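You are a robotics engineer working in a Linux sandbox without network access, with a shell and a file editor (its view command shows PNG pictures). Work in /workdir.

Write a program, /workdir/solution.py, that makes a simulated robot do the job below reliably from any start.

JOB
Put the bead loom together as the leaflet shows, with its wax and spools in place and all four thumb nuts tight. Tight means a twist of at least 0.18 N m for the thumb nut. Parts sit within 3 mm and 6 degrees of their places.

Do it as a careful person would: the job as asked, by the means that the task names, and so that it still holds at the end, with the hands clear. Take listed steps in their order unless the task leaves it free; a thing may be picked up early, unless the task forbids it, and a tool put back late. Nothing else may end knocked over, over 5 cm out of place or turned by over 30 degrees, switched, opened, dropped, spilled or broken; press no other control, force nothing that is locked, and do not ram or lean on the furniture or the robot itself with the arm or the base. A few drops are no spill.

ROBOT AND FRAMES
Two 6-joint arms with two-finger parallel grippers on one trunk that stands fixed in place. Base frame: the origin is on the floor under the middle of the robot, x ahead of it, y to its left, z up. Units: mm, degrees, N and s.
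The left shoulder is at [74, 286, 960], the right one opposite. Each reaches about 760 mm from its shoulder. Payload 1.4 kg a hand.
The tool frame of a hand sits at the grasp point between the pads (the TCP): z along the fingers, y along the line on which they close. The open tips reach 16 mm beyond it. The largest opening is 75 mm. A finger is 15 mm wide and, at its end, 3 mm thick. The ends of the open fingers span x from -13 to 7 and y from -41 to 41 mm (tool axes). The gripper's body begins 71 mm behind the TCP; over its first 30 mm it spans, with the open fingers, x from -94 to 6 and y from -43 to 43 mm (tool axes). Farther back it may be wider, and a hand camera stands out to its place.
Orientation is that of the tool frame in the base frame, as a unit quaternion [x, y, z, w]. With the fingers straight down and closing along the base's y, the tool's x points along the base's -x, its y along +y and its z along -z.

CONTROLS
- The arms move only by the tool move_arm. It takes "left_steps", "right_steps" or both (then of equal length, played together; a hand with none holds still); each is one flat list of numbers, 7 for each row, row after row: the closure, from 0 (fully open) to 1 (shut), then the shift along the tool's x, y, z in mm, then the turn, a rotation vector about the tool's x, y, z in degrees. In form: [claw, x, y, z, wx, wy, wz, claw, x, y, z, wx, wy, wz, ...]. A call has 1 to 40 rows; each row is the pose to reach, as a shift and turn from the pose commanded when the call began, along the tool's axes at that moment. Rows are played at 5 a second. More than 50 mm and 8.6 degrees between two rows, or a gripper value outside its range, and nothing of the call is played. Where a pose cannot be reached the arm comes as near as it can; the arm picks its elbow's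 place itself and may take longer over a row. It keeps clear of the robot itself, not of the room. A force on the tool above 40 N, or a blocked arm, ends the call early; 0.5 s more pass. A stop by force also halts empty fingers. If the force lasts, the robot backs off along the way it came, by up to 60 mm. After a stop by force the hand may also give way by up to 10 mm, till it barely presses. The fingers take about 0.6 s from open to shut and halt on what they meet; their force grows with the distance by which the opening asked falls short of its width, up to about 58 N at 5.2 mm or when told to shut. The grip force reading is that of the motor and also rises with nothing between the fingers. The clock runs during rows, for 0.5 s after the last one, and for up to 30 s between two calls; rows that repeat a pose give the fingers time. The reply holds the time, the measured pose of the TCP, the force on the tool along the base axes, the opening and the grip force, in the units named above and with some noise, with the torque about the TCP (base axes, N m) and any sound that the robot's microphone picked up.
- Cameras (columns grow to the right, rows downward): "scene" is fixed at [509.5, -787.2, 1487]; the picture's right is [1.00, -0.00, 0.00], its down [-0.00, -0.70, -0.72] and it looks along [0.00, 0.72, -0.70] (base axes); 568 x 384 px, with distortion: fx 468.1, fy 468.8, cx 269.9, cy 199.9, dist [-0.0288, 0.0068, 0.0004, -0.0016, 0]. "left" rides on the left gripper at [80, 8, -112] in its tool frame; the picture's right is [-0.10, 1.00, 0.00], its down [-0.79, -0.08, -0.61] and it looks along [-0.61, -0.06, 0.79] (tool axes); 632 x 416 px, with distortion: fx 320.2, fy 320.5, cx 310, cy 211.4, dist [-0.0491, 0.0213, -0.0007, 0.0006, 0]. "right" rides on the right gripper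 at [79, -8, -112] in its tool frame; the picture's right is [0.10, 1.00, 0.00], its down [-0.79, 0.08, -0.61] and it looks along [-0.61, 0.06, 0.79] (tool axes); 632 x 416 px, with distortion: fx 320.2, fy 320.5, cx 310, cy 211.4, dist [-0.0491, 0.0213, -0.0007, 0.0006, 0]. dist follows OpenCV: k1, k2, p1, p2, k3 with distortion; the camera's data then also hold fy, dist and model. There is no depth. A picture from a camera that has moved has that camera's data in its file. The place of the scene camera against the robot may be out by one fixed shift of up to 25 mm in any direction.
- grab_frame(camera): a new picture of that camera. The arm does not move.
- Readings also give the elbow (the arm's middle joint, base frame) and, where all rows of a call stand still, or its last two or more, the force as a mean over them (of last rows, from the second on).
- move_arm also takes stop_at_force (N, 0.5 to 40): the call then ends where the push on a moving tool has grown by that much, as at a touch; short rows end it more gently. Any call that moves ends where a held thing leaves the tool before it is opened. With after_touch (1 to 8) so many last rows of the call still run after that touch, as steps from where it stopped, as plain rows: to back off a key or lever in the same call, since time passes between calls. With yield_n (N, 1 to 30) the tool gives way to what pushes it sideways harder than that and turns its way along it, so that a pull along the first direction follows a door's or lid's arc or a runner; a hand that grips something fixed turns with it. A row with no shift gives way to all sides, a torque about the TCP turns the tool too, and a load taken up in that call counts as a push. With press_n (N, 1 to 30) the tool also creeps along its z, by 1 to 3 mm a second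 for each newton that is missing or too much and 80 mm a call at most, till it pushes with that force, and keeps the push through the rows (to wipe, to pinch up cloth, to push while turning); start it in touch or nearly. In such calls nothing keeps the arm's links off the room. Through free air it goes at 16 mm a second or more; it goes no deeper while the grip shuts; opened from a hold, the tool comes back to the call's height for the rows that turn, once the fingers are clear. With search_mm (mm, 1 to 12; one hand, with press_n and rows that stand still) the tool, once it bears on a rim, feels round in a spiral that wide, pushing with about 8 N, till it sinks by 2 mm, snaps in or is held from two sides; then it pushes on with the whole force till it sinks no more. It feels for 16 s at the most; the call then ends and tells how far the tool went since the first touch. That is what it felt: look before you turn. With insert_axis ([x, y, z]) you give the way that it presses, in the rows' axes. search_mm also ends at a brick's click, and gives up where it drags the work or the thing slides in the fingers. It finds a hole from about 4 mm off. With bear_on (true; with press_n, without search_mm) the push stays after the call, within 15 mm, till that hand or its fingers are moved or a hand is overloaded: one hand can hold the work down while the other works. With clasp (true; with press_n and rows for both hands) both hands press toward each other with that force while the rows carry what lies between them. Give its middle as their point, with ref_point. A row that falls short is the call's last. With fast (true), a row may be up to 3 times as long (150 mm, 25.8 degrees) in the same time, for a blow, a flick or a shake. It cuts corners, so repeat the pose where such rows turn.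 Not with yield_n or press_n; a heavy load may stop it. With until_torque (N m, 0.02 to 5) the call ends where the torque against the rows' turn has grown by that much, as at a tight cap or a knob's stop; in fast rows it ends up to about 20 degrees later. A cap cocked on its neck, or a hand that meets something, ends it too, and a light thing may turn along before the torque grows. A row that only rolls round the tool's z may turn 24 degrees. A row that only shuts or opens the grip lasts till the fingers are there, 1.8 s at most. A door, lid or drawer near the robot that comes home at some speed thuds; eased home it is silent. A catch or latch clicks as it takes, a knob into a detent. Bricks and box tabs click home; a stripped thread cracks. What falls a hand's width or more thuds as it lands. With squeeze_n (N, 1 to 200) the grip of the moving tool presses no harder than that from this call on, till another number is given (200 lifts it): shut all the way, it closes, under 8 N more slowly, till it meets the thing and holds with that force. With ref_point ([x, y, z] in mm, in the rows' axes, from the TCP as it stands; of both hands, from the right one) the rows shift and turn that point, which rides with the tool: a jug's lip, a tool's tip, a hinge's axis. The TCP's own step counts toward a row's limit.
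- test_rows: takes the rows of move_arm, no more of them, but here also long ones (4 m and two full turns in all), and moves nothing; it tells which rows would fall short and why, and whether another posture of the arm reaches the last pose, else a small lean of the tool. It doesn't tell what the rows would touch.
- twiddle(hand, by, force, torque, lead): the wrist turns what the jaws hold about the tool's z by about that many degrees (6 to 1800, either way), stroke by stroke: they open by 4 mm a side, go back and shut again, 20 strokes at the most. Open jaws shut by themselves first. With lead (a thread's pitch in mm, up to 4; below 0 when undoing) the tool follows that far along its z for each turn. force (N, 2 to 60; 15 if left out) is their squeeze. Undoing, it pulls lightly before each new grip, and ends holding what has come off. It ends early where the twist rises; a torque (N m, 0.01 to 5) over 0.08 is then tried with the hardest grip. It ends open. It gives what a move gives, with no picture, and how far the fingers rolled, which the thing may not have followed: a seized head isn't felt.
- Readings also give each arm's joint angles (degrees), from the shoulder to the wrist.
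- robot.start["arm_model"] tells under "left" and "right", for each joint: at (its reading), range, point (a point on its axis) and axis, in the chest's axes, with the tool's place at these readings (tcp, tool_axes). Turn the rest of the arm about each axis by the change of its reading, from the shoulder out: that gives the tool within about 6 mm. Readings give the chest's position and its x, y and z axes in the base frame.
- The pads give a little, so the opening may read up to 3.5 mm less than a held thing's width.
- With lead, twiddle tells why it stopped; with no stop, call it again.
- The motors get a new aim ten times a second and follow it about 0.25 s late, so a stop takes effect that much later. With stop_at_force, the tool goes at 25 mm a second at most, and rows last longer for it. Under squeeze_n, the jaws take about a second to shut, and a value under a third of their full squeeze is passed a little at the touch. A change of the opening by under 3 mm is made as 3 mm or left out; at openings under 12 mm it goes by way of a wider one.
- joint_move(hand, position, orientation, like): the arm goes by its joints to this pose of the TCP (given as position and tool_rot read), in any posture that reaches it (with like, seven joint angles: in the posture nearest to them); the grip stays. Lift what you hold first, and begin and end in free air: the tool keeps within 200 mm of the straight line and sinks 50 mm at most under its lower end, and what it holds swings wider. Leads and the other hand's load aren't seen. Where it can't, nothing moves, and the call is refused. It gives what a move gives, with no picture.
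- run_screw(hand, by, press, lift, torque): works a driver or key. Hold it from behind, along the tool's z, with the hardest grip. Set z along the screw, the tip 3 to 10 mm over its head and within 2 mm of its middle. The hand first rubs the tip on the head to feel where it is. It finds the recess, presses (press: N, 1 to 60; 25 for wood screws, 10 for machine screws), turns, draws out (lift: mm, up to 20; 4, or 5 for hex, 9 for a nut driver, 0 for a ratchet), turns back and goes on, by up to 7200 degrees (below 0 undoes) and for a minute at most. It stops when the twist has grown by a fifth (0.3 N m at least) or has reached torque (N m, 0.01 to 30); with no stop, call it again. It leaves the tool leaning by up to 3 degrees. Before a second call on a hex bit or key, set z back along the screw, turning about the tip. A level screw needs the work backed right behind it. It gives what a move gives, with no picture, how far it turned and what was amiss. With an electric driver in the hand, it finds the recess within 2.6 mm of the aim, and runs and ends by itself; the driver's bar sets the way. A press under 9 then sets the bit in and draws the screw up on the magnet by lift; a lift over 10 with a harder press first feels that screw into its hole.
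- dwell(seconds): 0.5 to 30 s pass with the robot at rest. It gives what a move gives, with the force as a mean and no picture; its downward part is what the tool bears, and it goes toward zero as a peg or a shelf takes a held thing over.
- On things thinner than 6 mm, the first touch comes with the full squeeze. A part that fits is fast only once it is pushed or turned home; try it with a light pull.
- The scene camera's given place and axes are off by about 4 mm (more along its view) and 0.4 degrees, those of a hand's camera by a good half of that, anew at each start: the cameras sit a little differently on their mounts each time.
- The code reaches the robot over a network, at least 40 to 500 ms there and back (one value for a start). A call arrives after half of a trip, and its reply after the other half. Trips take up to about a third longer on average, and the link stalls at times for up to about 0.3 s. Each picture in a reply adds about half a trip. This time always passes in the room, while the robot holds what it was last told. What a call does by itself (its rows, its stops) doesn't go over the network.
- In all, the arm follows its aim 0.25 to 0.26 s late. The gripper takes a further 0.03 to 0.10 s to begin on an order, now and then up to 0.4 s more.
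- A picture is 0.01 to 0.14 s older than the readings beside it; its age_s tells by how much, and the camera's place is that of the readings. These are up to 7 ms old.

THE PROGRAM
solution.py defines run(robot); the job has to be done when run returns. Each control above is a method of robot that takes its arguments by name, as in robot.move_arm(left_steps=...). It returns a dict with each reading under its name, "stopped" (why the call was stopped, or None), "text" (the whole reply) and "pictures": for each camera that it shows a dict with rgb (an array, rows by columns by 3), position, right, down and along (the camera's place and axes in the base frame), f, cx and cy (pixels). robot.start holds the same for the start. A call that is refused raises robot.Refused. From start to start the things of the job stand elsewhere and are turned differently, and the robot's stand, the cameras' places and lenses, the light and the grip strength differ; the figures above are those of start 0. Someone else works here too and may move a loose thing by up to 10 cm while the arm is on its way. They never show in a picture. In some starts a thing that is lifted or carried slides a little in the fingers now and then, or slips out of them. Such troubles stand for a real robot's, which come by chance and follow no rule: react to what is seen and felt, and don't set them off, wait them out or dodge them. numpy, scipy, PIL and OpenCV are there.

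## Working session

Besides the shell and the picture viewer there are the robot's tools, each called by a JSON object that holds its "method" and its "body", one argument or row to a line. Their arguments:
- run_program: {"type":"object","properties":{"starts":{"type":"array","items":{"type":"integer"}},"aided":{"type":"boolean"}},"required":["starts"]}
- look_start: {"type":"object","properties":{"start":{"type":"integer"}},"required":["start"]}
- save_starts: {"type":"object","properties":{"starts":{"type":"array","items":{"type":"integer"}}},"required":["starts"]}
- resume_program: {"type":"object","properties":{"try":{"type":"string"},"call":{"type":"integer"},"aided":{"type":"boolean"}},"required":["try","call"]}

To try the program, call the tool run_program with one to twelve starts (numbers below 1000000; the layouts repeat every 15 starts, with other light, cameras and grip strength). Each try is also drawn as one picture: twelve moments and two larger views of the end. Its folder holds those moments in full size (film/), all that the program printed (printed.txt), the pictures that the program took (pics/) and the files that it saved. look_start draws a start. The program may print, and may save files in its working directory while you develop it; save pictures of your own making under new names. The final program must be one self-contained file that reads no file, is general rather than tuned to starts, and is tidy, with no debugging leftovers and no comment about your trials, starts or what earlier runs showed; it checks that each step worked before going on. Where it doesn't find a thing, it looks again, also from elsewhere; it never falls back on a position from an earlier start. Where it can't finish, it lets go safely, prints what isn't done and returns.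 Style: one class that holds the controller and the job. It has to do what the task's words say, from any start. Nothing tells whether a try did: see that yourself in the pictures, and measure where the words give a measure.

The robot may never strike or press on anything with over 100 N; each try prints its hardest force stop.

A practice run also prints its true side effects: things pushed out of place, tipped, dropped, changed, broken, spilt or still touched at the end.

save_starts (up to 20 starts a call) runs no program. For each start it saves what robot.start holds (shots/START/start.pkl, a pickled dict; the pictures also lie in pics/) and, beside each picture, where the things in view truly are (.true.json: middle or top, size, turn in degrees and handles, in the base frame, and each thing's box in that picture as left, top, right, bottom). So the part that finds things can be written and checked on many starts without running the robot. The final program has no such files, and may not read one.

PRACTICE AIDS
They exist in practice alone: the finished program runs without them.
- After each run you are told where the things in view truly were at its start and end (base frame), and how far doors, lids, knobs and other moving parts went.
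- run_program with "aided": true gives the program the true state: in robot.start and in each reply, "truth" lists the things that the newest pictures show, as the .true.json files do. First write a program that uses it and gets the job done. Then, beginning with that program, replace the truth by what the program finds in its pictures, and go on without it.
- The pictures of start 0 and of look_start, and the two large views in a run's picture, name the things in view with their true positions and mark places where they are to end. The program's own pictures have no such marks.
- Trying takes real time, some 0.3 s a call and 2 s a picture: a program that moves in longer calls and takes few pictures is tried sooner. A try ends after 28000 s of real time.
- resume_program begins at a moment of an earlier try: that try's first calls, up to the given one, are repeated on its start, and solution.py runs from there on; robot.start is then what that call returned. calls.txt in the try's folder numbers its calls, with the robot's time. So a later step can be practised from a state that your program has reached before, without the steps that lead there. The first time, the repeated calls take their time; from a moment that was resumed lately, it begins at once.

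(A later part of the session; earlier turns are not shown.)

```bash
cd /workdir && cat src/60_motion.py
```

```text
# ---------------------------------------------------------------------------------------- robot

STEPS = ("wax", "spool", "side", "roller", "comb", "nut")
SQUEEZE = dict(wax=18.0, spool=22.0, side=50.0, roller=35.0, comb=40.0, nut=30.0)
NUT_SQUEEZE, NUT_TORQUE = 48.0, 0.24
# A dying shake of the joints, which leaves each in the middle of its friction.
SHAKE = np.outer([1, -0.8, 0.6, -0.45, 0.3, -0.15, 0], [0.5, 0.5, -0.6, 1, 1, 1])
# Where to try next, time after time, when a part doesn't find its way in.
WANDER = np.array([[0, 0, 0]] * 3 + [carry(turn(Z, 137.5 * n), (1.2 + 0.15 * n) * X) for n in range(7)])


class Setback(Exception):
    """A step didn't go as planned; it may be tried again."""


class Deadlock(Exception):
    """Trying again is of no use."""


class LoomBuilder:
    """Holds the controller and the job."""

    def __init__(self, robot):
        self.robot, self.reply = robot, robot.start
        self.world = new_world(robot.start)
        self.aims = dict(self.world.read)
        self.openings = dict.fromkeys(HANDS, FULL_OPENING)
        self.searches = dict.fromkeys(COUNTS, 0)

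    # ------------------------------------------------------------------------------------ moving

    def play(self, hand, aims, openings=None, **options):
        """Moves through poses as the arm reads them; tells whether it came through without a stop."""
        aims = np.array(aims).reshape(-1, 4, 4)
        openings = np.broadcast_to(self.openings[hand] if openings is None else openings, len(aims))
        while len(aims):
            rows = np.c_[1 - openings / FULL_OPENING, untwist(inverse(self.aims[hand]) @ aims)][:40]
            count = np.argmax(np.append(np.linalg.norm(rows[:, 4:], axis=1) > 165, True))
            self.reply = self.robot.move_arm(**{hand + "_steps": rows[:count].ravel().tolist()}, **options)
            note_readings(self.world, self.reply)
            self.aims[hand], self.openings[hand] = aims[count - 1], openings[count - 1]
            if self.reply["stopped"] or "out of reach" in self.reply["text"]:
                self.aims[hand] = self.world.read[hand]
                return False
            aims, openings = aims[count:], openings[count:]
        return True

    def grip(self, hand, opening, **options):
        self.play(hand, [self.aims[hand]] * 2, opening, **options)

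    def held(self, hand):
        return next((part for part in self.world.parts if part.known and part.parent == hand), None)

    def travel(self, hand, goal, opening=None):
        """Takes the tool through free air to a true pose."""
        world, load = self.world, self.held(hand)
        opening = self.openings[hand] if opening is None else opening
        points = hand_points(max(opening, world.opening[hand]))
        if load:
            points = np.vstack([points, carry(inverse(where(world, hand)) @ where(world, load), part_points(load.kind))])
        corners = route(world, hand, height_maps(world), points, self.aims[hand], reading_for(world, hand, goal))
        if corners is None:
            raise Setback("there is no clear way for the hand")
        legs = [joint_path(world.arms[hand], leg, 42.0, 8.0) for leg in zip(corners, corners[1:])]
        if not self.play(hand, np.concatenate([np.concatenate([leg, leg[-1:]]) for leg in legs])[:-1], opening):
            raise Setback("the arm was stopped on its way")

    def slide(self, hand, goal, step=12.0, shake=0.0):
        """Takes the tool straight to a true pose, and shakes it there if asked."""
        arm, aims = self.world.arms[hand], blend(self.aims[hand], reading_for(self.world, hand, goal), step)
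        if shake:
            aims = np.concatenate([aims, forward(arm, joints_for(arm, aims[-1])[0] + shake * SHAKE)[0]])
        if not self.play(hand, aims):
            raise Setback("the arm was stopped")

    def settle(self, hand, goal):
        """Brings the tool to rest at a true pose in free air; what it then lacks is made up for from here on."""
        for _ in range(3):
            self.slide(hand, goal, shake=1.0)
            miss = untwist(inverse(self.aims[hand]) @ self.world.read[hand])
            if np.linalg.norm(miss[:3]) > 4 and self.reply[hand + "_contact_force"][2] > 5:
                raise Setback("the hand bears on something")
            self.aims[hand] = self.aims[hand] @ twist(0.7 * miss)
            if np.linalg.norm(miss[:3]) < 3.5 and np.linalg.norm(miss[3:]) < 1.2:
                return

    def reach(self, hand, goal):
        """Takes the tool straight to a true pose among the parts, and closes up what friction held back."""
        self.slide(hand, goal, 8.0)
        for allowed in (1.3, 2.5):
            miss = goal[:3, 3] - where(self.world, hand)[:3, 3]
            if np.linalg.norm(miss) > allowed:
                self.play(hand, shift(np.clip(0.85 * miss, -6, 6)) @ self.aims[hand])

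    def above(self, hand, goal, height):
        """The pose that far over the goal, or as far as the arm can."""
        raised = shift(np.linspace(height, 0, 12)[:, None] * Z) @ goal
        return raised[np.argmax(np.append(joints_for(self.world.arms[hand], reading_for(self.world, hand, raised))[1][:-1] > 1.5, True))]

    def stance(self, hand, swivel, radius, height, lean):
        """A pose over the table, swivelled outwards from straight ahead; it leans more if the wrist needs that."""
        arm, yaw = self.world.arms[hand], swivel if hand == "left" else -swivel
        tools = standing(*arm.base[:2], yaw, height) @ shift(radius * X) @ pointing(0, lean + np.arange(0, 60, 2.0))
        return tools[np.argmax(joints_for(arm, reading_for(self.world, hand, tools))[1] > 3)]

    def park(self, hand):
        goal = self.stance(hand, 45, 250, 1000, 0)
        if np.linalg.norm(goal[:3, 3] - where(self.world, hand)[:3, 3]) > 40:
            self.travel(hand, goal)

    def make_way_for(self, hand):
        self.park(HANDS[1 - HANDS.index(hand)])

    # ------------------------------------------------------------------------------------ seeing

    def look(self, camera, kinds=(), picture=None):
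        """Takes a picture, follows the known parts in it and looks for missed ones and those of the given kinds."""
        world = self.world
        view = prepare(world, picture or self.robot.grab_frame(camera=camera)["pictures"][camera], camera)
        if camera in world.unmounted and not self.held(camera) and fit_fingers(world, view, camera):
            world.unmounted.remove(camera)
        follow_parts(world, view)
        kinds = {*kinds, *(part.kind for part in world.parts if part.known and part.parent is None and part.fit and part.misses)}
        discover(world, view, [kind for kind in kinds if camera != "scene" or not SHAPES[kind].round])
        return view

    def glance(self, hand, swivel, radius, height, kinds):
        self.make_way_for(hand)
        self.travel(hand, self.stance(hand, swivel, radius, height, -4), 8.0)
        self.look(hand, kinds)

    def look_over(self, kinds):
        """Looks at the whole table, with the arms out of the way."""
        for hand in HANDS:
            self.park(hand)
        self.look("scene", kinds)

    def survey(self):
        """Finds the parts, first in the start's pictures and then from over the table."""
        world, kinds = self.world, [kind for kind in COUNTS if kind != "roller"]
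        for camera in ("scene", *HANDS):
            self.look(camera, kinds, self.robot.start["pictures"][camera])
        for hand, swivels in (("left", (-45, -15, 20)), ("right", (-40, 0, 35))):
            for swivel in swivels:
                self.glance(hand, swivel, 290, 975, kinds)
        self.look_over(kinds)
        for kind in ("bed", "rest"):
            self.search(kind, lambda: getattr(world, kind).known)
        for roller, side in zip([part for part in world.parts if part.kind == "roller"], (-1, 1)):
            set_part(world, roller, world.rest, shift([0, side * REST_AXLE_X, REST_AXLE_HEIGHT]), [3, 0.7, 0.5, 0, 0.3, 0.5])

    def look_at(self, hand, point, roll, kinds):
        """Looks at a point from as steeply above as the arm can, with the point beside the fingers in the picture."""
        world, arm = self.world, self.world.arms[hand]
        aim = world.mounts[hand][:3, 3] + 310 * unit(np.array([-0.35, 0.0, 1.0]))
        yaw = np.degrees(np.arctan2(*(point - arm.base)[1::-1]))
        tools = shift(point) @ pointing(yaw, np.arange(-12, 46, 2.0), roll) @ shift(-aim)
        tools = tools[joints_for(arm, reading_for(world, hand, tools))[1] > 6]
        if not len(tools):
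            raise Setback("the hand can't get there to look")
        self.make_way_for(hand)
        self.travel(hand, tools[0], 8.0)
        self.look(hand, kinds)

    def search(self, kind, found):
        """Looks for a kind of part from one place after another, first where one was lost."""
        if found():
            return
        world, roll = self.world, (0, 50, -50)[self.searches[kind] % 3]
        lost = [where(world, part)[:2, 3] for part in world.parts if part.kind == kind and not part.known and part.misses]
        spots = [np.array([x, y]) for x in (300.0, 470.0, 640.0) for y in (-90, 90, -270, 270, -450, 450)]
        if lost:
            spots = lost + sorted(spots, key=lambda spot: np.linalg.norm(spot - lost[0]))
        for number, spot in enumerate(spots):
            for hand in sorted(HANDS, key=lambda hand: np.linalg.norm(world.arms[hand].base[:2] - spot))[:2 if number < 5 else 1]:
                with suppress(Setback):
                    self.look_at(hand, np.append(spot, TABLE), roll, [kind])
                if found():
                    return
        self.searches[kind] += 1
        self.look_over([kind])
        if not found():
            raise (Setback if self.searches[kind] < 3 else Deadlock)(f"a {kind} can't be found")

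    def lose(self, part):
        """Gives up the belief in where a part is."""
        set_part(self.world, part, None, where(self.world, part), np.zeros(6))
        part.known, part.misses = False, 1

    def watch_load(self, move):
        """Makes sure that the part is still in the hand, and measures how it sits there."""
        if abs(self.world.opening[move.hand] - move.width) > 6:
            self.lose(move.part)
            raise Setback(f"the {move.part.kind} isn't in the hand")
        self.look(move.hand)

    # --------------------------------------------------------------------------- taking and placing

    def take(self, move):
        """Grips the part and lifts it clear."""
        world, hand, part = self.world, move.hand, move.part
        planned, clear = where(world, part) @ move.take, max(part.model.body[3], 14.0)
        self.make_way_for(hand)
        self.travel(hand, self.above(hand, planned, clear + 45), move.opening)
        for height in (clear + 8, None):
            loosen(world, part, on_table(2.0, 0.1 if part.model.round else 1.5))
            self.look(hand, [part.kind] if part.parent is None else [])
            if not part.seen:
                self.lose(part)
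                raise Setback(f"the {part.kind} isn't where it was")
            goal = where(world, part) @ move.take
            change = untwist(inverse(planned) @ goal)
            if np.linalg.norm(change[:3]) > 15 or np.linalg.norm(change[3:]) > 8:
                raise Setback(f"the {part.kind} stands elsewhere")
            if height:
                self.settle(hand, self.above(hand, goal, height))
        self.reach(hand, goal)
        miss = untwist(inverse(where(world, hand)) @ goal) * [1, 0, 1, 0, 1, 0]
        self.grip(hand, 0.0, squeeze_n=SQUEEZE[part.kind])
        askew = abs(move.take[0, 1]) if part.kind == "comb" else 0.0
        set_part(world, part, hand, twist(miss) @ inverse(move.grip), [1.0 + 10 * askew, 0.5, 1.0, 1.5, 1.0, 1.0])
        self.slide(hand, self.above(hand, where(world, hand), clear + 30), 10.0)
        self.watch_load(move)

    def tool_for(self, move, height=0.0):
        """The tool's pose that holds the part, as it now sits in the hand, this far over its place."""
        world = self.world
        tools = alike_tools(move.part.kind, inverse(where(world, move.hand)) @ where(world, move.part))
        tool = tools[np.argmax(np.einsum("nij,ij->n", tools[:, :3, :3], move.put[:3, :3]))]
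        return shift(height * Z) @ where(world, move.parent) @ move.place @ tool

    def departure(self, move):
        return departure(move.part.kind, inverse(where(self.world, move.parent) @ move.place) @ where(self.world, move.part))

    def bring(self, move):
        """Carries the part over its place and lowers it all the way."""
        world, hand = self.world, move.hand
        entry = ENTRY[move.part.kind] if move.parent else 0.0
        self.travel(hand, self.above(hand, self.tool_for(move), entry + 28))
        for _ in range(3):
            loosen(world, world.bed, on_table(1.0, 0.3))
            self.watch_load(move)
            for _ in range(3):
                self.settle(hand, self.above(hand, self.tool_for(move), entry + 10))
                self.watch_load(move)
                if self.departure(move)[0] < 2.5:
                    break
            if self.lower(move, entry) or move.parent is None:
                return
            self.slide(hand, self.above(hand, where(world, hand), entry + 20 - self.departure(move)[1]), 6.0)
        raise Setback(f"the {move.part.kind} doesn't go into its place")

    def lower(self, move, entry):
        """Lets the part down under a light push, steering and shaking it in; tells whether it came home."""
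        world, trim, lowest, stalls = self.world, np.zeros(3), np.inf, 0
        while stalls < len(WANDER) - 1:
            miss = (where(world, move.part) - where(world, move.parent) @ move.place)[:3, 3]
            height, aside = miss[2], miss * [1, 1, 0]
            lowest, stalls = (height, 0) if height < lowest - 1.5 else (lowest, stalls + 1)
            if height < 1.2 or (stalls > 1 and height < np.clip(entry / 2, 3, 4)):
                return True
            entered = height < entry - 3
            if not entered or (stalls and np.linalg.norm(aside) > 1.5):
                trim = np.clip(trim + 0.7 * (WANDER[stalls] - aside), -6, 6)
            level = max(height - (15 if entered else 7.5 + stalls / 3), -4.5 - stalls)
            self.slide(move.hand, shift(trim) @ self.tool_for(move, level), 3.5, 0.8 + stalls / 12 if stalls else 0.0)
            if stalls % 2:
                loosen(world, world.bed, on_table(0.5, 0.2))
                self.watch_load(move)
        return False

    def release(self, move):
        """Lets go, backs off and checks that the part sits where it should."""
        world, hand, part = self.world, move.hand, move.part
        self.grip(hand, move.width + 9)
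        hand_over(world, part, move.parent)
        loosen(world, part, [1, 1, 1, 2, 2, 1])
        loosen(world, world.bed, on_table(1.0, 0.5))
        self.slide(hand, self.above(hand, where(world, hand), max(part.model.body[3], 14.0) + 25), 12.0)
        self.look(hand)
        if move.parent is None:
            return
        for roll in (0, 60, -60):
            sideways, upwards, angle = self.departure(move)
            if part.seen and sideways < 3 and upwards < 3 and angle < 6:
                set_part(world, part, world.bed, move.place, [0.8, 0.8, 0.4, 0.2, 0.2, 0.2])
                return
            loosen(world, part, [1.5, 1.5, 1.5, 3, 3, 2])
            with suppress(Setback):
                self.look_at(hand, where(world, part)[:3, 3], roll, [])
        hand_over(world, part, None)
        raise Setback(f"the {part.kind} doesn't sit in its place")

    def set_aside(self, hand):
        """Puts what the hand holds on a free spot of the table."""
        world, part = self.world, self.held(hand)
        width, maps = grips_for(part.kind).width, height_maps(world)
        tools = alike_tools(part.kind, inverse(where(world, hand)) @ where(world, part))
        tools, spots = tools[::1 + len(tools) // 24], free_spots(world, part.kind, maps, 40)
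        costs = effort(world, hand, maps, spots[:, None] @ tools, hand_points(width + 9), 25)
        if not np.isfinite(costs).any():
            raise Setback(f"there is no free spot for the {part.kind}")
        spot, tool = np.unravel_index(np.argmin(costs), costs.shape)
        move = Record(hand=hand, part=part, parent=None, place=spots[spot], put=tools[tool], width=width)
        self.bring(move)
        self.release(move)

    def recover(self):
        """After a setback: raises the hands and empties them."""
        world = self.world
        for hand in HANDS:
            load = self.held(hand)
            if load and abs(world.opening[hand] - grips_for(load.kind).width) > 6:
                self.lose(load)
            if not self.held(hand) and self.openings[hand] == 0:
                self.grip(hand, min(world.opening[hand] + 12, FULL_OPENING))
            tool = where(world, hand)
            if tool[2, 3] < TABLE + 150:
                self.settle(hand, self.above(hand, tool, TABLE + 160 - tool[2, 3]))
            if self.held(hand):
                self.set_aside(hand)

    # ---------------------------------------------------------------------------------- thumb nuts

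    def tighten(self, nut):
        """Runs a nut down its stud, stroke by stroke, till the twist stops the hand twice running."""
        world = self.world
        plan = strokes_for(world, height_maps(world, nut), where(world, nut))
        hand, stops = plan.hand, 0
        if len(plan.tools) * STROKE_STEP < 40:
            raise Setback("a nut can't be reached for turning")
        self.make_way_for(hand)
        self.travel(hand, self.above(hand, where(world, nut) @ plan.tools[0], 30), NUT_OPENING)
        self.look(hand)
        self.settle(hand, self.above(hand, where(world, nut) @ plan.tools[0], 14))
        for _ in range(4 + int(1.5 * 360 * NUT_TRAVEL / NUT_PITCH / (len(plan.tools) * STROKE_STEP))):
            loosen(world, world.bed, on_table(0.7, 0.4))
            loosen(world, nut, [0, 0, 0.4, 0, 0, 0])
            self.look(hand)
            tools = where(world, nut) @ plan.tools
            self.reach(hand, tools[0])
            self.grip(hand, 0.0, squeeze_n=NUT_SQUEEZE)
            if abs(world.opening[hand] - grips_for("nut").width) > 4:
                raise Setback("the hand missed a nut")
            rows = reading_for(world, hand, shift(-2 * Z) @ tools[2::2] if stops else shift(-2 * Z) @ tools[3::3])
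            free = self.play(hand, rows, until_torque=NUT_TORQUE, fast=not stops)
            done = 1 + np.argmax(np.einsum("nij,ij->n", tools[:, :3, :3], where(world, hand)[:3, :3]))
            self.grip(hand, NUT_OPENING)
            stops = 0 if free else stops + 1
            height = where(world, nut)[2, 3] - (where(world, world.bed) @ seats("nut")[0])[2, 3] + NUT_TRAVEL
            nut.base = nut.base @ shift(-min(max(height, 0), done * STROKE_STEP / 360 * NUT_PITCH) * Z)
            if not free:
                self.settle(hand, tools[done - 1])
            if stops >= 2 and done * STROKE_STEP < 50 and height < 2:
                nut.tight = True
                break
            back = np.concatenate([tools[done - 1::-5], tools[:1]])
            self.play(hand, reading_for(world, hand, back), fast=True)
        self.slide(hand, self.above(hand, where(world, hand), 35))
        if not nut.tight:
            raise Setback("a nut doesn't come tight")

    # ------------------------------------------------------------------------------------ the job

    def advance(self, kind):
        """Does the next thing for this step of the leaflet; tells whether there was any."""
        world = self.world
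        parts = [part for part in world.parts if part.kind == kind]
        slack = [part for part in parts if kind == "nut" and part.parent is world.bed and not part.tight]
        if slack:
            self.tighten(slack[0])
        elif free_seats(world, kind):
            self.search(kind, lambda: any(part.known and part.parent is not world.bed for part in parts))
            move = plan_move(world, kind)
            if not np.isfinite(move.cost):
                raise Setback(f"a {kind} can't be reached")
            self.take(move)
            self.bring(move)
            self.release(move)
        else:
            return False
        return True

    def complete(self, kind):
        """Works at one step of the leaflet till it is done, or has gone wrong too often."""
        setbacks, troubled = 0, False
        while True:
            try:
                if troubled:
                    self.recover()
                troubled = False
                if not self.advance(kind):
                    return
            except (Setback, self.robot.Refused) as setback:
                setbacks, troubled = setbacks + 1, True
                print(f"Setback: {setback}.")
                if setbacks > 4 + 2 * COUNTS[kind]:
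                    raise

    def undone(self):
        """What is still missing from the loom."""
        world = self.world
        missing = [f"{len(free_seats(world, kind))} x {kind} not in place" for kind in STEPS if free_seats(world, kind)]
        slack = sum(part.kind == "nut" and not part.tight for part in world.parts)
        return missing + [f"{slack} x nut not tight"] * (slack > 0)

    def build(self):
        try:
            self.survey()
            for kind in STEPS:
                self.complete(kind)
        except (Setback, Deadlock, self.robot.Refused) as setback:
            print(f"Giving up: {setback}.")
        for action in (self.recover, lambda: self.park("left"), lambda: self.park("right")):
            try:
                action()
            except (Setback, self.robot.Refused) as setback:
                print(f"While withdrawing: {setback}.")
        print("Not done: " + "; ".join(self.undone()) + "." if self.undone() else "The loom is assembled.")


def run(robot):
    LoomBuilder(robot).build()
```

```bash
cd /workdir && cat dev/trace.py dev/full.py dev/noturn.py dev/resume.py dev/probe.py dev/build.sh dev/ed.py dev/show.py dev/wrap.py; ls runs; ls; ls shots
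```

```text
import functools, os
SHOW=dict(take=0,bring=0,release=0,lower=1,tighten=0,recover=0,set_aside=0,search=None,survey=0,glance=None)
def _sup(b): return ' '.join(f'{p.kind[:3]}{p.fit.support*100:.0f}{"" if p.seen else "!"}' for p in b.world.parts if p.fit and p.known)
def _truth(b,part):
    P=where(b.world,part)[:3,3]; T=b.robot.things(part.kind)
    return min(T,key=lambda t:np.linalg.norm(np.array(t[0][:2])-P[:2])) if T else None
def _n(b): return len(b.robot.log)-1+getattr(b,'n0',0)
def _rel(b,m):
    T=inverse(where(b.world,m.parent)@m.place)@where(b.world,m.part); k=m.part.kind
    return f'{T[:3,3].round(1)} a{departure(k,T)[2]:.1f}'
_last={}
def TRACE(*a):
    if a[0]=='load': _last['load']=a[1:]
    elif a[0]=='align' and a[2]>max(a[1]+.08,.42): print('        align %.2f -> %.2f'%a[1:3],a[3].round(1),a[4])
class Traced(LoomBuilder):
    skip_turning=False; stop_after=None
    def say(s,*a): print(f'[{_n(s)} {s.robot.clock:.0f}s]',*a,flush=True)
    def checkpoint(s,name):
        pickle.dump({k:v for k,v in vars(s).items() if k not in('robot','reply')}|{'n0':_n(s)},open(f'ck_{_n(s)}.pkl','wb')); s.say('CHECKPOINT',name)
    def survey(s):
        if hasattr(s,'n0'): return
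        super().survey(); s.say('SURVEY',[(p.kind,*where(s.world,p)[:2,3].round().astype(int).tolist()) for p in s.world.parts if p.known],'unknown',[p.kind for p in s.world.parts if not p.known])
    def advance(s,kind):
        if s.stop_after and STEPS.index(kind)>STEPS.index(s.stop_after): return False
        if free_seats(s.world,kind) or kind=='nut': s.checkpoint(kind)
        return super().advance(kind)
    def look(s,camera,kinds=(),picture=None):
        v=super().look(camera,kinds,picture)
        if not hasattr(s.robot,'beliefs'): s.robot.beliefs={}
        s.robot.beliefs[len(s.robot.log)-1]=(camera,camera_pose(s.world,camera),[(p.kind,where(s.world,p),p.seen,p.fit.support if p.fit else None) for p in s.world.parts if p.known])
        return v
    def take(s,m):
        y=m.take[:3,1]
        s.say(f'TAKE {m.part.kind} {m.hand} cost {m.cost:.1f} lean {tilt(m.grip):.0f} grip {m.grip[:3,3].round()} askew {"" if m.part.model.round else np.degrees(np.arcsin(y[[0,2]])).round()} at {where(s.world,m.part)[:3,3].round()} -> {"seat" if m.parent else "SPOT"} {m.place[:2,3].round()} true',_truth(s,m.part))
        super().take(m); s.say('  taken, width',s.world.opening[m.hand],_truth(s,m.part))
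    def reach(s,hand,goal):
        super().reach(hand,goal)
        if not getattr(s,'turning',0): s.say('  reached',_sup(s),'err',(where(s.world,hand)[:3,3]-goal[:3,3]).round(1))
    def watch_load(s,m):
        super().watch_load(m); p=m.part
        s.say('    load',' '.join(f'{b:.2f}/{c}'+'*'*(a==_last['load'][1]) for a,b,c in _last['load'][0]) if p.fit else None,'' if p.seen else 'UNSEEN','in hand',untwist(m.grip@p.base@twist(s.world.mean[p.slot])).round(1) if hasattr(m,'grip') else '','rel',_rel(s,m),'bed',f'{s.world.bed.fit.support:.2f}' if s.world.bed.fit else None,_truth(s,p))
    def settle(s,hand,goal):
        n=_n(s); super().settle(hand,goal)
        if _n(s)-n>1: s.say('      settled in',_n(s)-n,'F',s.reply[hand+'_contact_force'])
    def slide(s,hand,goal,step=12.0,shake=0.0):
        super().slide(hand,goal,step,shake)
        m=getattr(s,'lowering',None)
        if m: s.say('      down shake',shake,_rel(s,m),'F',s.reply[hand+'_contact_force'],_truth(s,m.part))
    def lower(s,m,e):
        s.lowering=m
        try: r=super().lower(m,e)
        finally: s.lowering=None
        if not r: s.say('  LOWER FAILED')
        return r
    def release(s,m):
        try: super().release(m)
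        finally: s.say('  released',_sup(s),_truth(s,m.part),'bed',s.robot.things('bed'))
    def tighten(s,nut):
        if s.skip_turning: nut.tight=True; return
        s.say('TIGHTEN',_truth(s,nut)); s.turning=nut
        try: super().tighten(nut)
        finally: s.turning=0; s.say('  tightened',nut.tight,_truth(s,nut),'bed',s.robot.things('bed'))
    def play(s,hand,aims,openings=None,**o):
        r=super().play(hand,aims,openings,**o)
        if 'until_torque' in o and getattr(s,'turning',0): s.say(f'    stroke {hand} rows {len(aims)} free {r} T',s.reply[hand+'_wrist_torque'],'F',s.reply[hand+'_contact_force'],'w',s.world.opening[hand],'z %.1f'%where(s.world,s.turning)[2,3],_truth(s,s.turning),s.robot.things('bed'))
        return r
def start_traced(robot,checkpoint=None,**flags):
    if checkpoint:
        b=Traced.__new__(Traced); vars(b).update(pickle.load(open(checkpoint,'rb'))); b.robot=robot; b.reply=robot.start; print('RESUMED',b.n0)
        for p in b.world.parts: p.model=SHAPES[p.kind]
    else: b=Traced(robot)
    vars(b).update(flags); return b
def main(robot): start_traced(robot).build()
def main(robot): start_traced(robot,skip_turning=True).build()
def main(robot): start_traced(robot,'/workdir/runs/015_start5/ck_376.pkl').build()
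def main(robot):
    b=Traced(robot); w=b.world; out=[]
    for h in HANDS: b.travel(h,b.stance(h,0,400,900,10))
    A=dict(b.aims); pos=np.zeros(3)
    def go(tag,ds):
        nonlocal pos
        k={}; ds=pos+np.array(ds,float).reshape(-1,3); pos=ds[-1]
        for h in HANDS:
            P=shift(ds)@A[h]
            k[h+'_steps']=np.c_[np.zeros(len(P)),untwist(inverse(b.aims[h])@P)].ravel().tolist(); b.aims[h]=P[-1]
        r=robot.move_arm(**k); note_readings(w,r)
        print(f'{tag:6s}',pos,*[f'{w.read[h][:3,3]-b.aims[h][:3,3]}' for h in HANDS])
    np.set_printoptions(precision=1,floatmode='fixed',sign=' ')
    go('pre',[[0,3,-3],[0,6,-6]]); go('hold',[0,0,0])
    for s,n in ((.05,8),(.15,8),(.3,8),(.6,8),(1.5,8)):
        for i in range(n): go(f'{s}',[0,s,-s])
    for i in range(6): go('fine',np.outer(np.arange(1,11)/10,[0,1.5,-1.5]))
    for i in range(6): go('taper',np.outer([.5,.75,.88,.95,.98,.99,1],[0,3,-3]))
#!/bin/bash
# build.sh probe.py : sources + spy + probe -> solution.py
cd /workdir; cat src/*.py dev/wrap.py "$@" > solution.py; python3 -m py_compile solution.py && echo built
def sub(f,a,b):
    f='/workdir/'+f; s=open(f).read(); assert s.count(a)==1,(f,a,s.count(a)); open(f,'w').write(s.replace(a,b))
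def between(f,a,b,new):
    f='/workdir/'+f; s=open(f).read(); i=s.index(a); j=s.index(b,i+1); open(f,'w').write(s[:i]+new+s[j:])
G,S,M,F,P,O,T='src/10_geometry.py','src/20_shapes.py','src/30_matching.py','src/40_filter.py','src/50_planning.py','src/60_motion.py','dev/trace.py'
"""show.py run call[,call..] [scale] [crop x0,y0,x1,y1] : pictures with the beliefs after each look"""
from lib import *
import os
def load_run(run):
    d=[x for x in sorted(glob.glob('/workdir/runs/*')) if os.path.basename(x).startswith(run)][0]
    log,bel=pickle.load(open(d+'/log.pkl','rb'))
    first=open(d+'/printed.txt').read()
    import re
    m=re.search(r'RESUMED (\d+)',first); n0=int(m.group(1)) if m else 0
    return d,log,bel,n0
def picture(log,i,cam=None):
    name,k,r=log[i]; p=dict(r['pictures'][cam or k['camera']])
    if np.asarray(p['rgb']).ndim<3: p['rgb']=cv2.imdecode(p['rgb'],1)
    return p
def drawn(log,bel,i,k=2,draw=True):
    cam,C,parts=bel[i]; view=read_picture(picture(log,i,cam))
    im=cv2.resize(view.rgb[:,:,::-1],None,fx=k,fy=k,interpolation=cv2.INTER_CUBIC); back=inverse(C); S=[(SHAPES[p[0]],back@p[1]) for p in parts]
    for kind,P,seen,sup in parts if draw else []:
        _,px,_=visible_edges(view,SHAPES[kind],back@P,S,5.0)
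        for u in px: cv2.circle(im,tuple(np.round(((u+.5)*k-.5)*16).astype(int)),18,(0,255,0) if seen else (255,0,255),-1,cv2.LINE_AA,4)
        if len(px): cv2.putText(im,kind+(' %.2f'%sup if sup else ''),tuple(np.maximum(px.min(0)*k,12).astype(int)),0,.5,(0,0,0),1,cv2.LINE_AA)
    return im
if __name__=='__main__':
    d,log,bel,n0=load_run(sys.argv[1]); ims=[]
    k=float(sys.argv[3]) if len(sys.argv)>3 else 1.4
    for c in sys.argv[2].split(','):
        raw=c.endswith('r'); c=int(c.rstrip('r')); i=min(bel,key=lambda j:abs(j-(c-n0)+.1)); im=drawn(log,bel,i,k,not raw)
        if len(sys.argv)>4: x0,y0,x1,y1=[int(k*int(v)) for v in sys.argv[4].split(',')]; im=im[y0:y1,x0:x1].copy()
        cv2.putText(im,str(i+n0),(5,im.shape[0]-8),0,.7,(0,255,255),2); ims.append(im)
    sheet(ims,2 if len(ims)<=4 else 3)


import pickle, time, traceback
np.set_printoptions(linewidth=200, suppress=True, precision=2)
KIND={'loom bed':'bed','thread wax':'wax','warp spool':'spool','loom side':'side','warp roller':'roller','comb bar':'comb','thumb nut':'nut','roller rest':'rest','leaflet':'leaflet'}
class Spy:
    def __init__(s, robot):
        s.robot=robot; s.start=robot.start; s.Refused=robot.Refused; s.log=[('start',{},robot.start)]; s.truth=robot.start.get('truth'); s.clock=0
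    def __getattr__(s, name):
        f=getattr(s.robot,name)
        def call(**k):
            r=f(**k); s.log.append((name,k,r)); s.truth=r.get('truth') or s.truth; s.clock=r.get('clock',s.clock)
            n=note(r)
            if name!='grab_frame' and (n or r.get('stopped')): print(f'      [{len(s.log)-1}] {name}',r.get('stopped'),n)
            return r
        return call
    def things(s,kind): return [(t['centre'],t['yaw'],t['tilt']) for t in s.truth or [] if KIND.get(t['name'])==kind]
def note(r):
    return [l for l in r['text'].split('\n') if l.strip() and not l.startswith(('left_','right_','chest','clock')) and 'joints allow' not in l]
def run(robot):
    spy=Spy(robot); spy.beliefs={}; T0=time.time()
    try: main(spy)
    except Exception: traceback.print_exc(file=__import__('sys').stdout)
    finally:
        for name,k,r in spy.log[1:]:
            for p in (r.get('pictures') or {}).values(): p['rgb']=cv2.imencode('.png',np.asarray(p['rgb']))[1]
        pickle.dump((spy.log,vars(spy).get('beliefs')),open('log.pkl','wb'))
        print('real time %.0f cpu %.0f'%(time.time()-T0,time.process_time()))
002_start1
003_start6
004_start13
005_start13
006_start13
007_start13
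008_start13
009_start13
010_start13
011_start13
012_start5
013_start5
014_start5
015_start5
016_start5
016_start6
017_start5
018_start5
__pycache__
dev
pics
runs
shots
solution.py
src
start0
v
0
1
10
11
12
13
14
2
3
4
5
6
7
8
9
```

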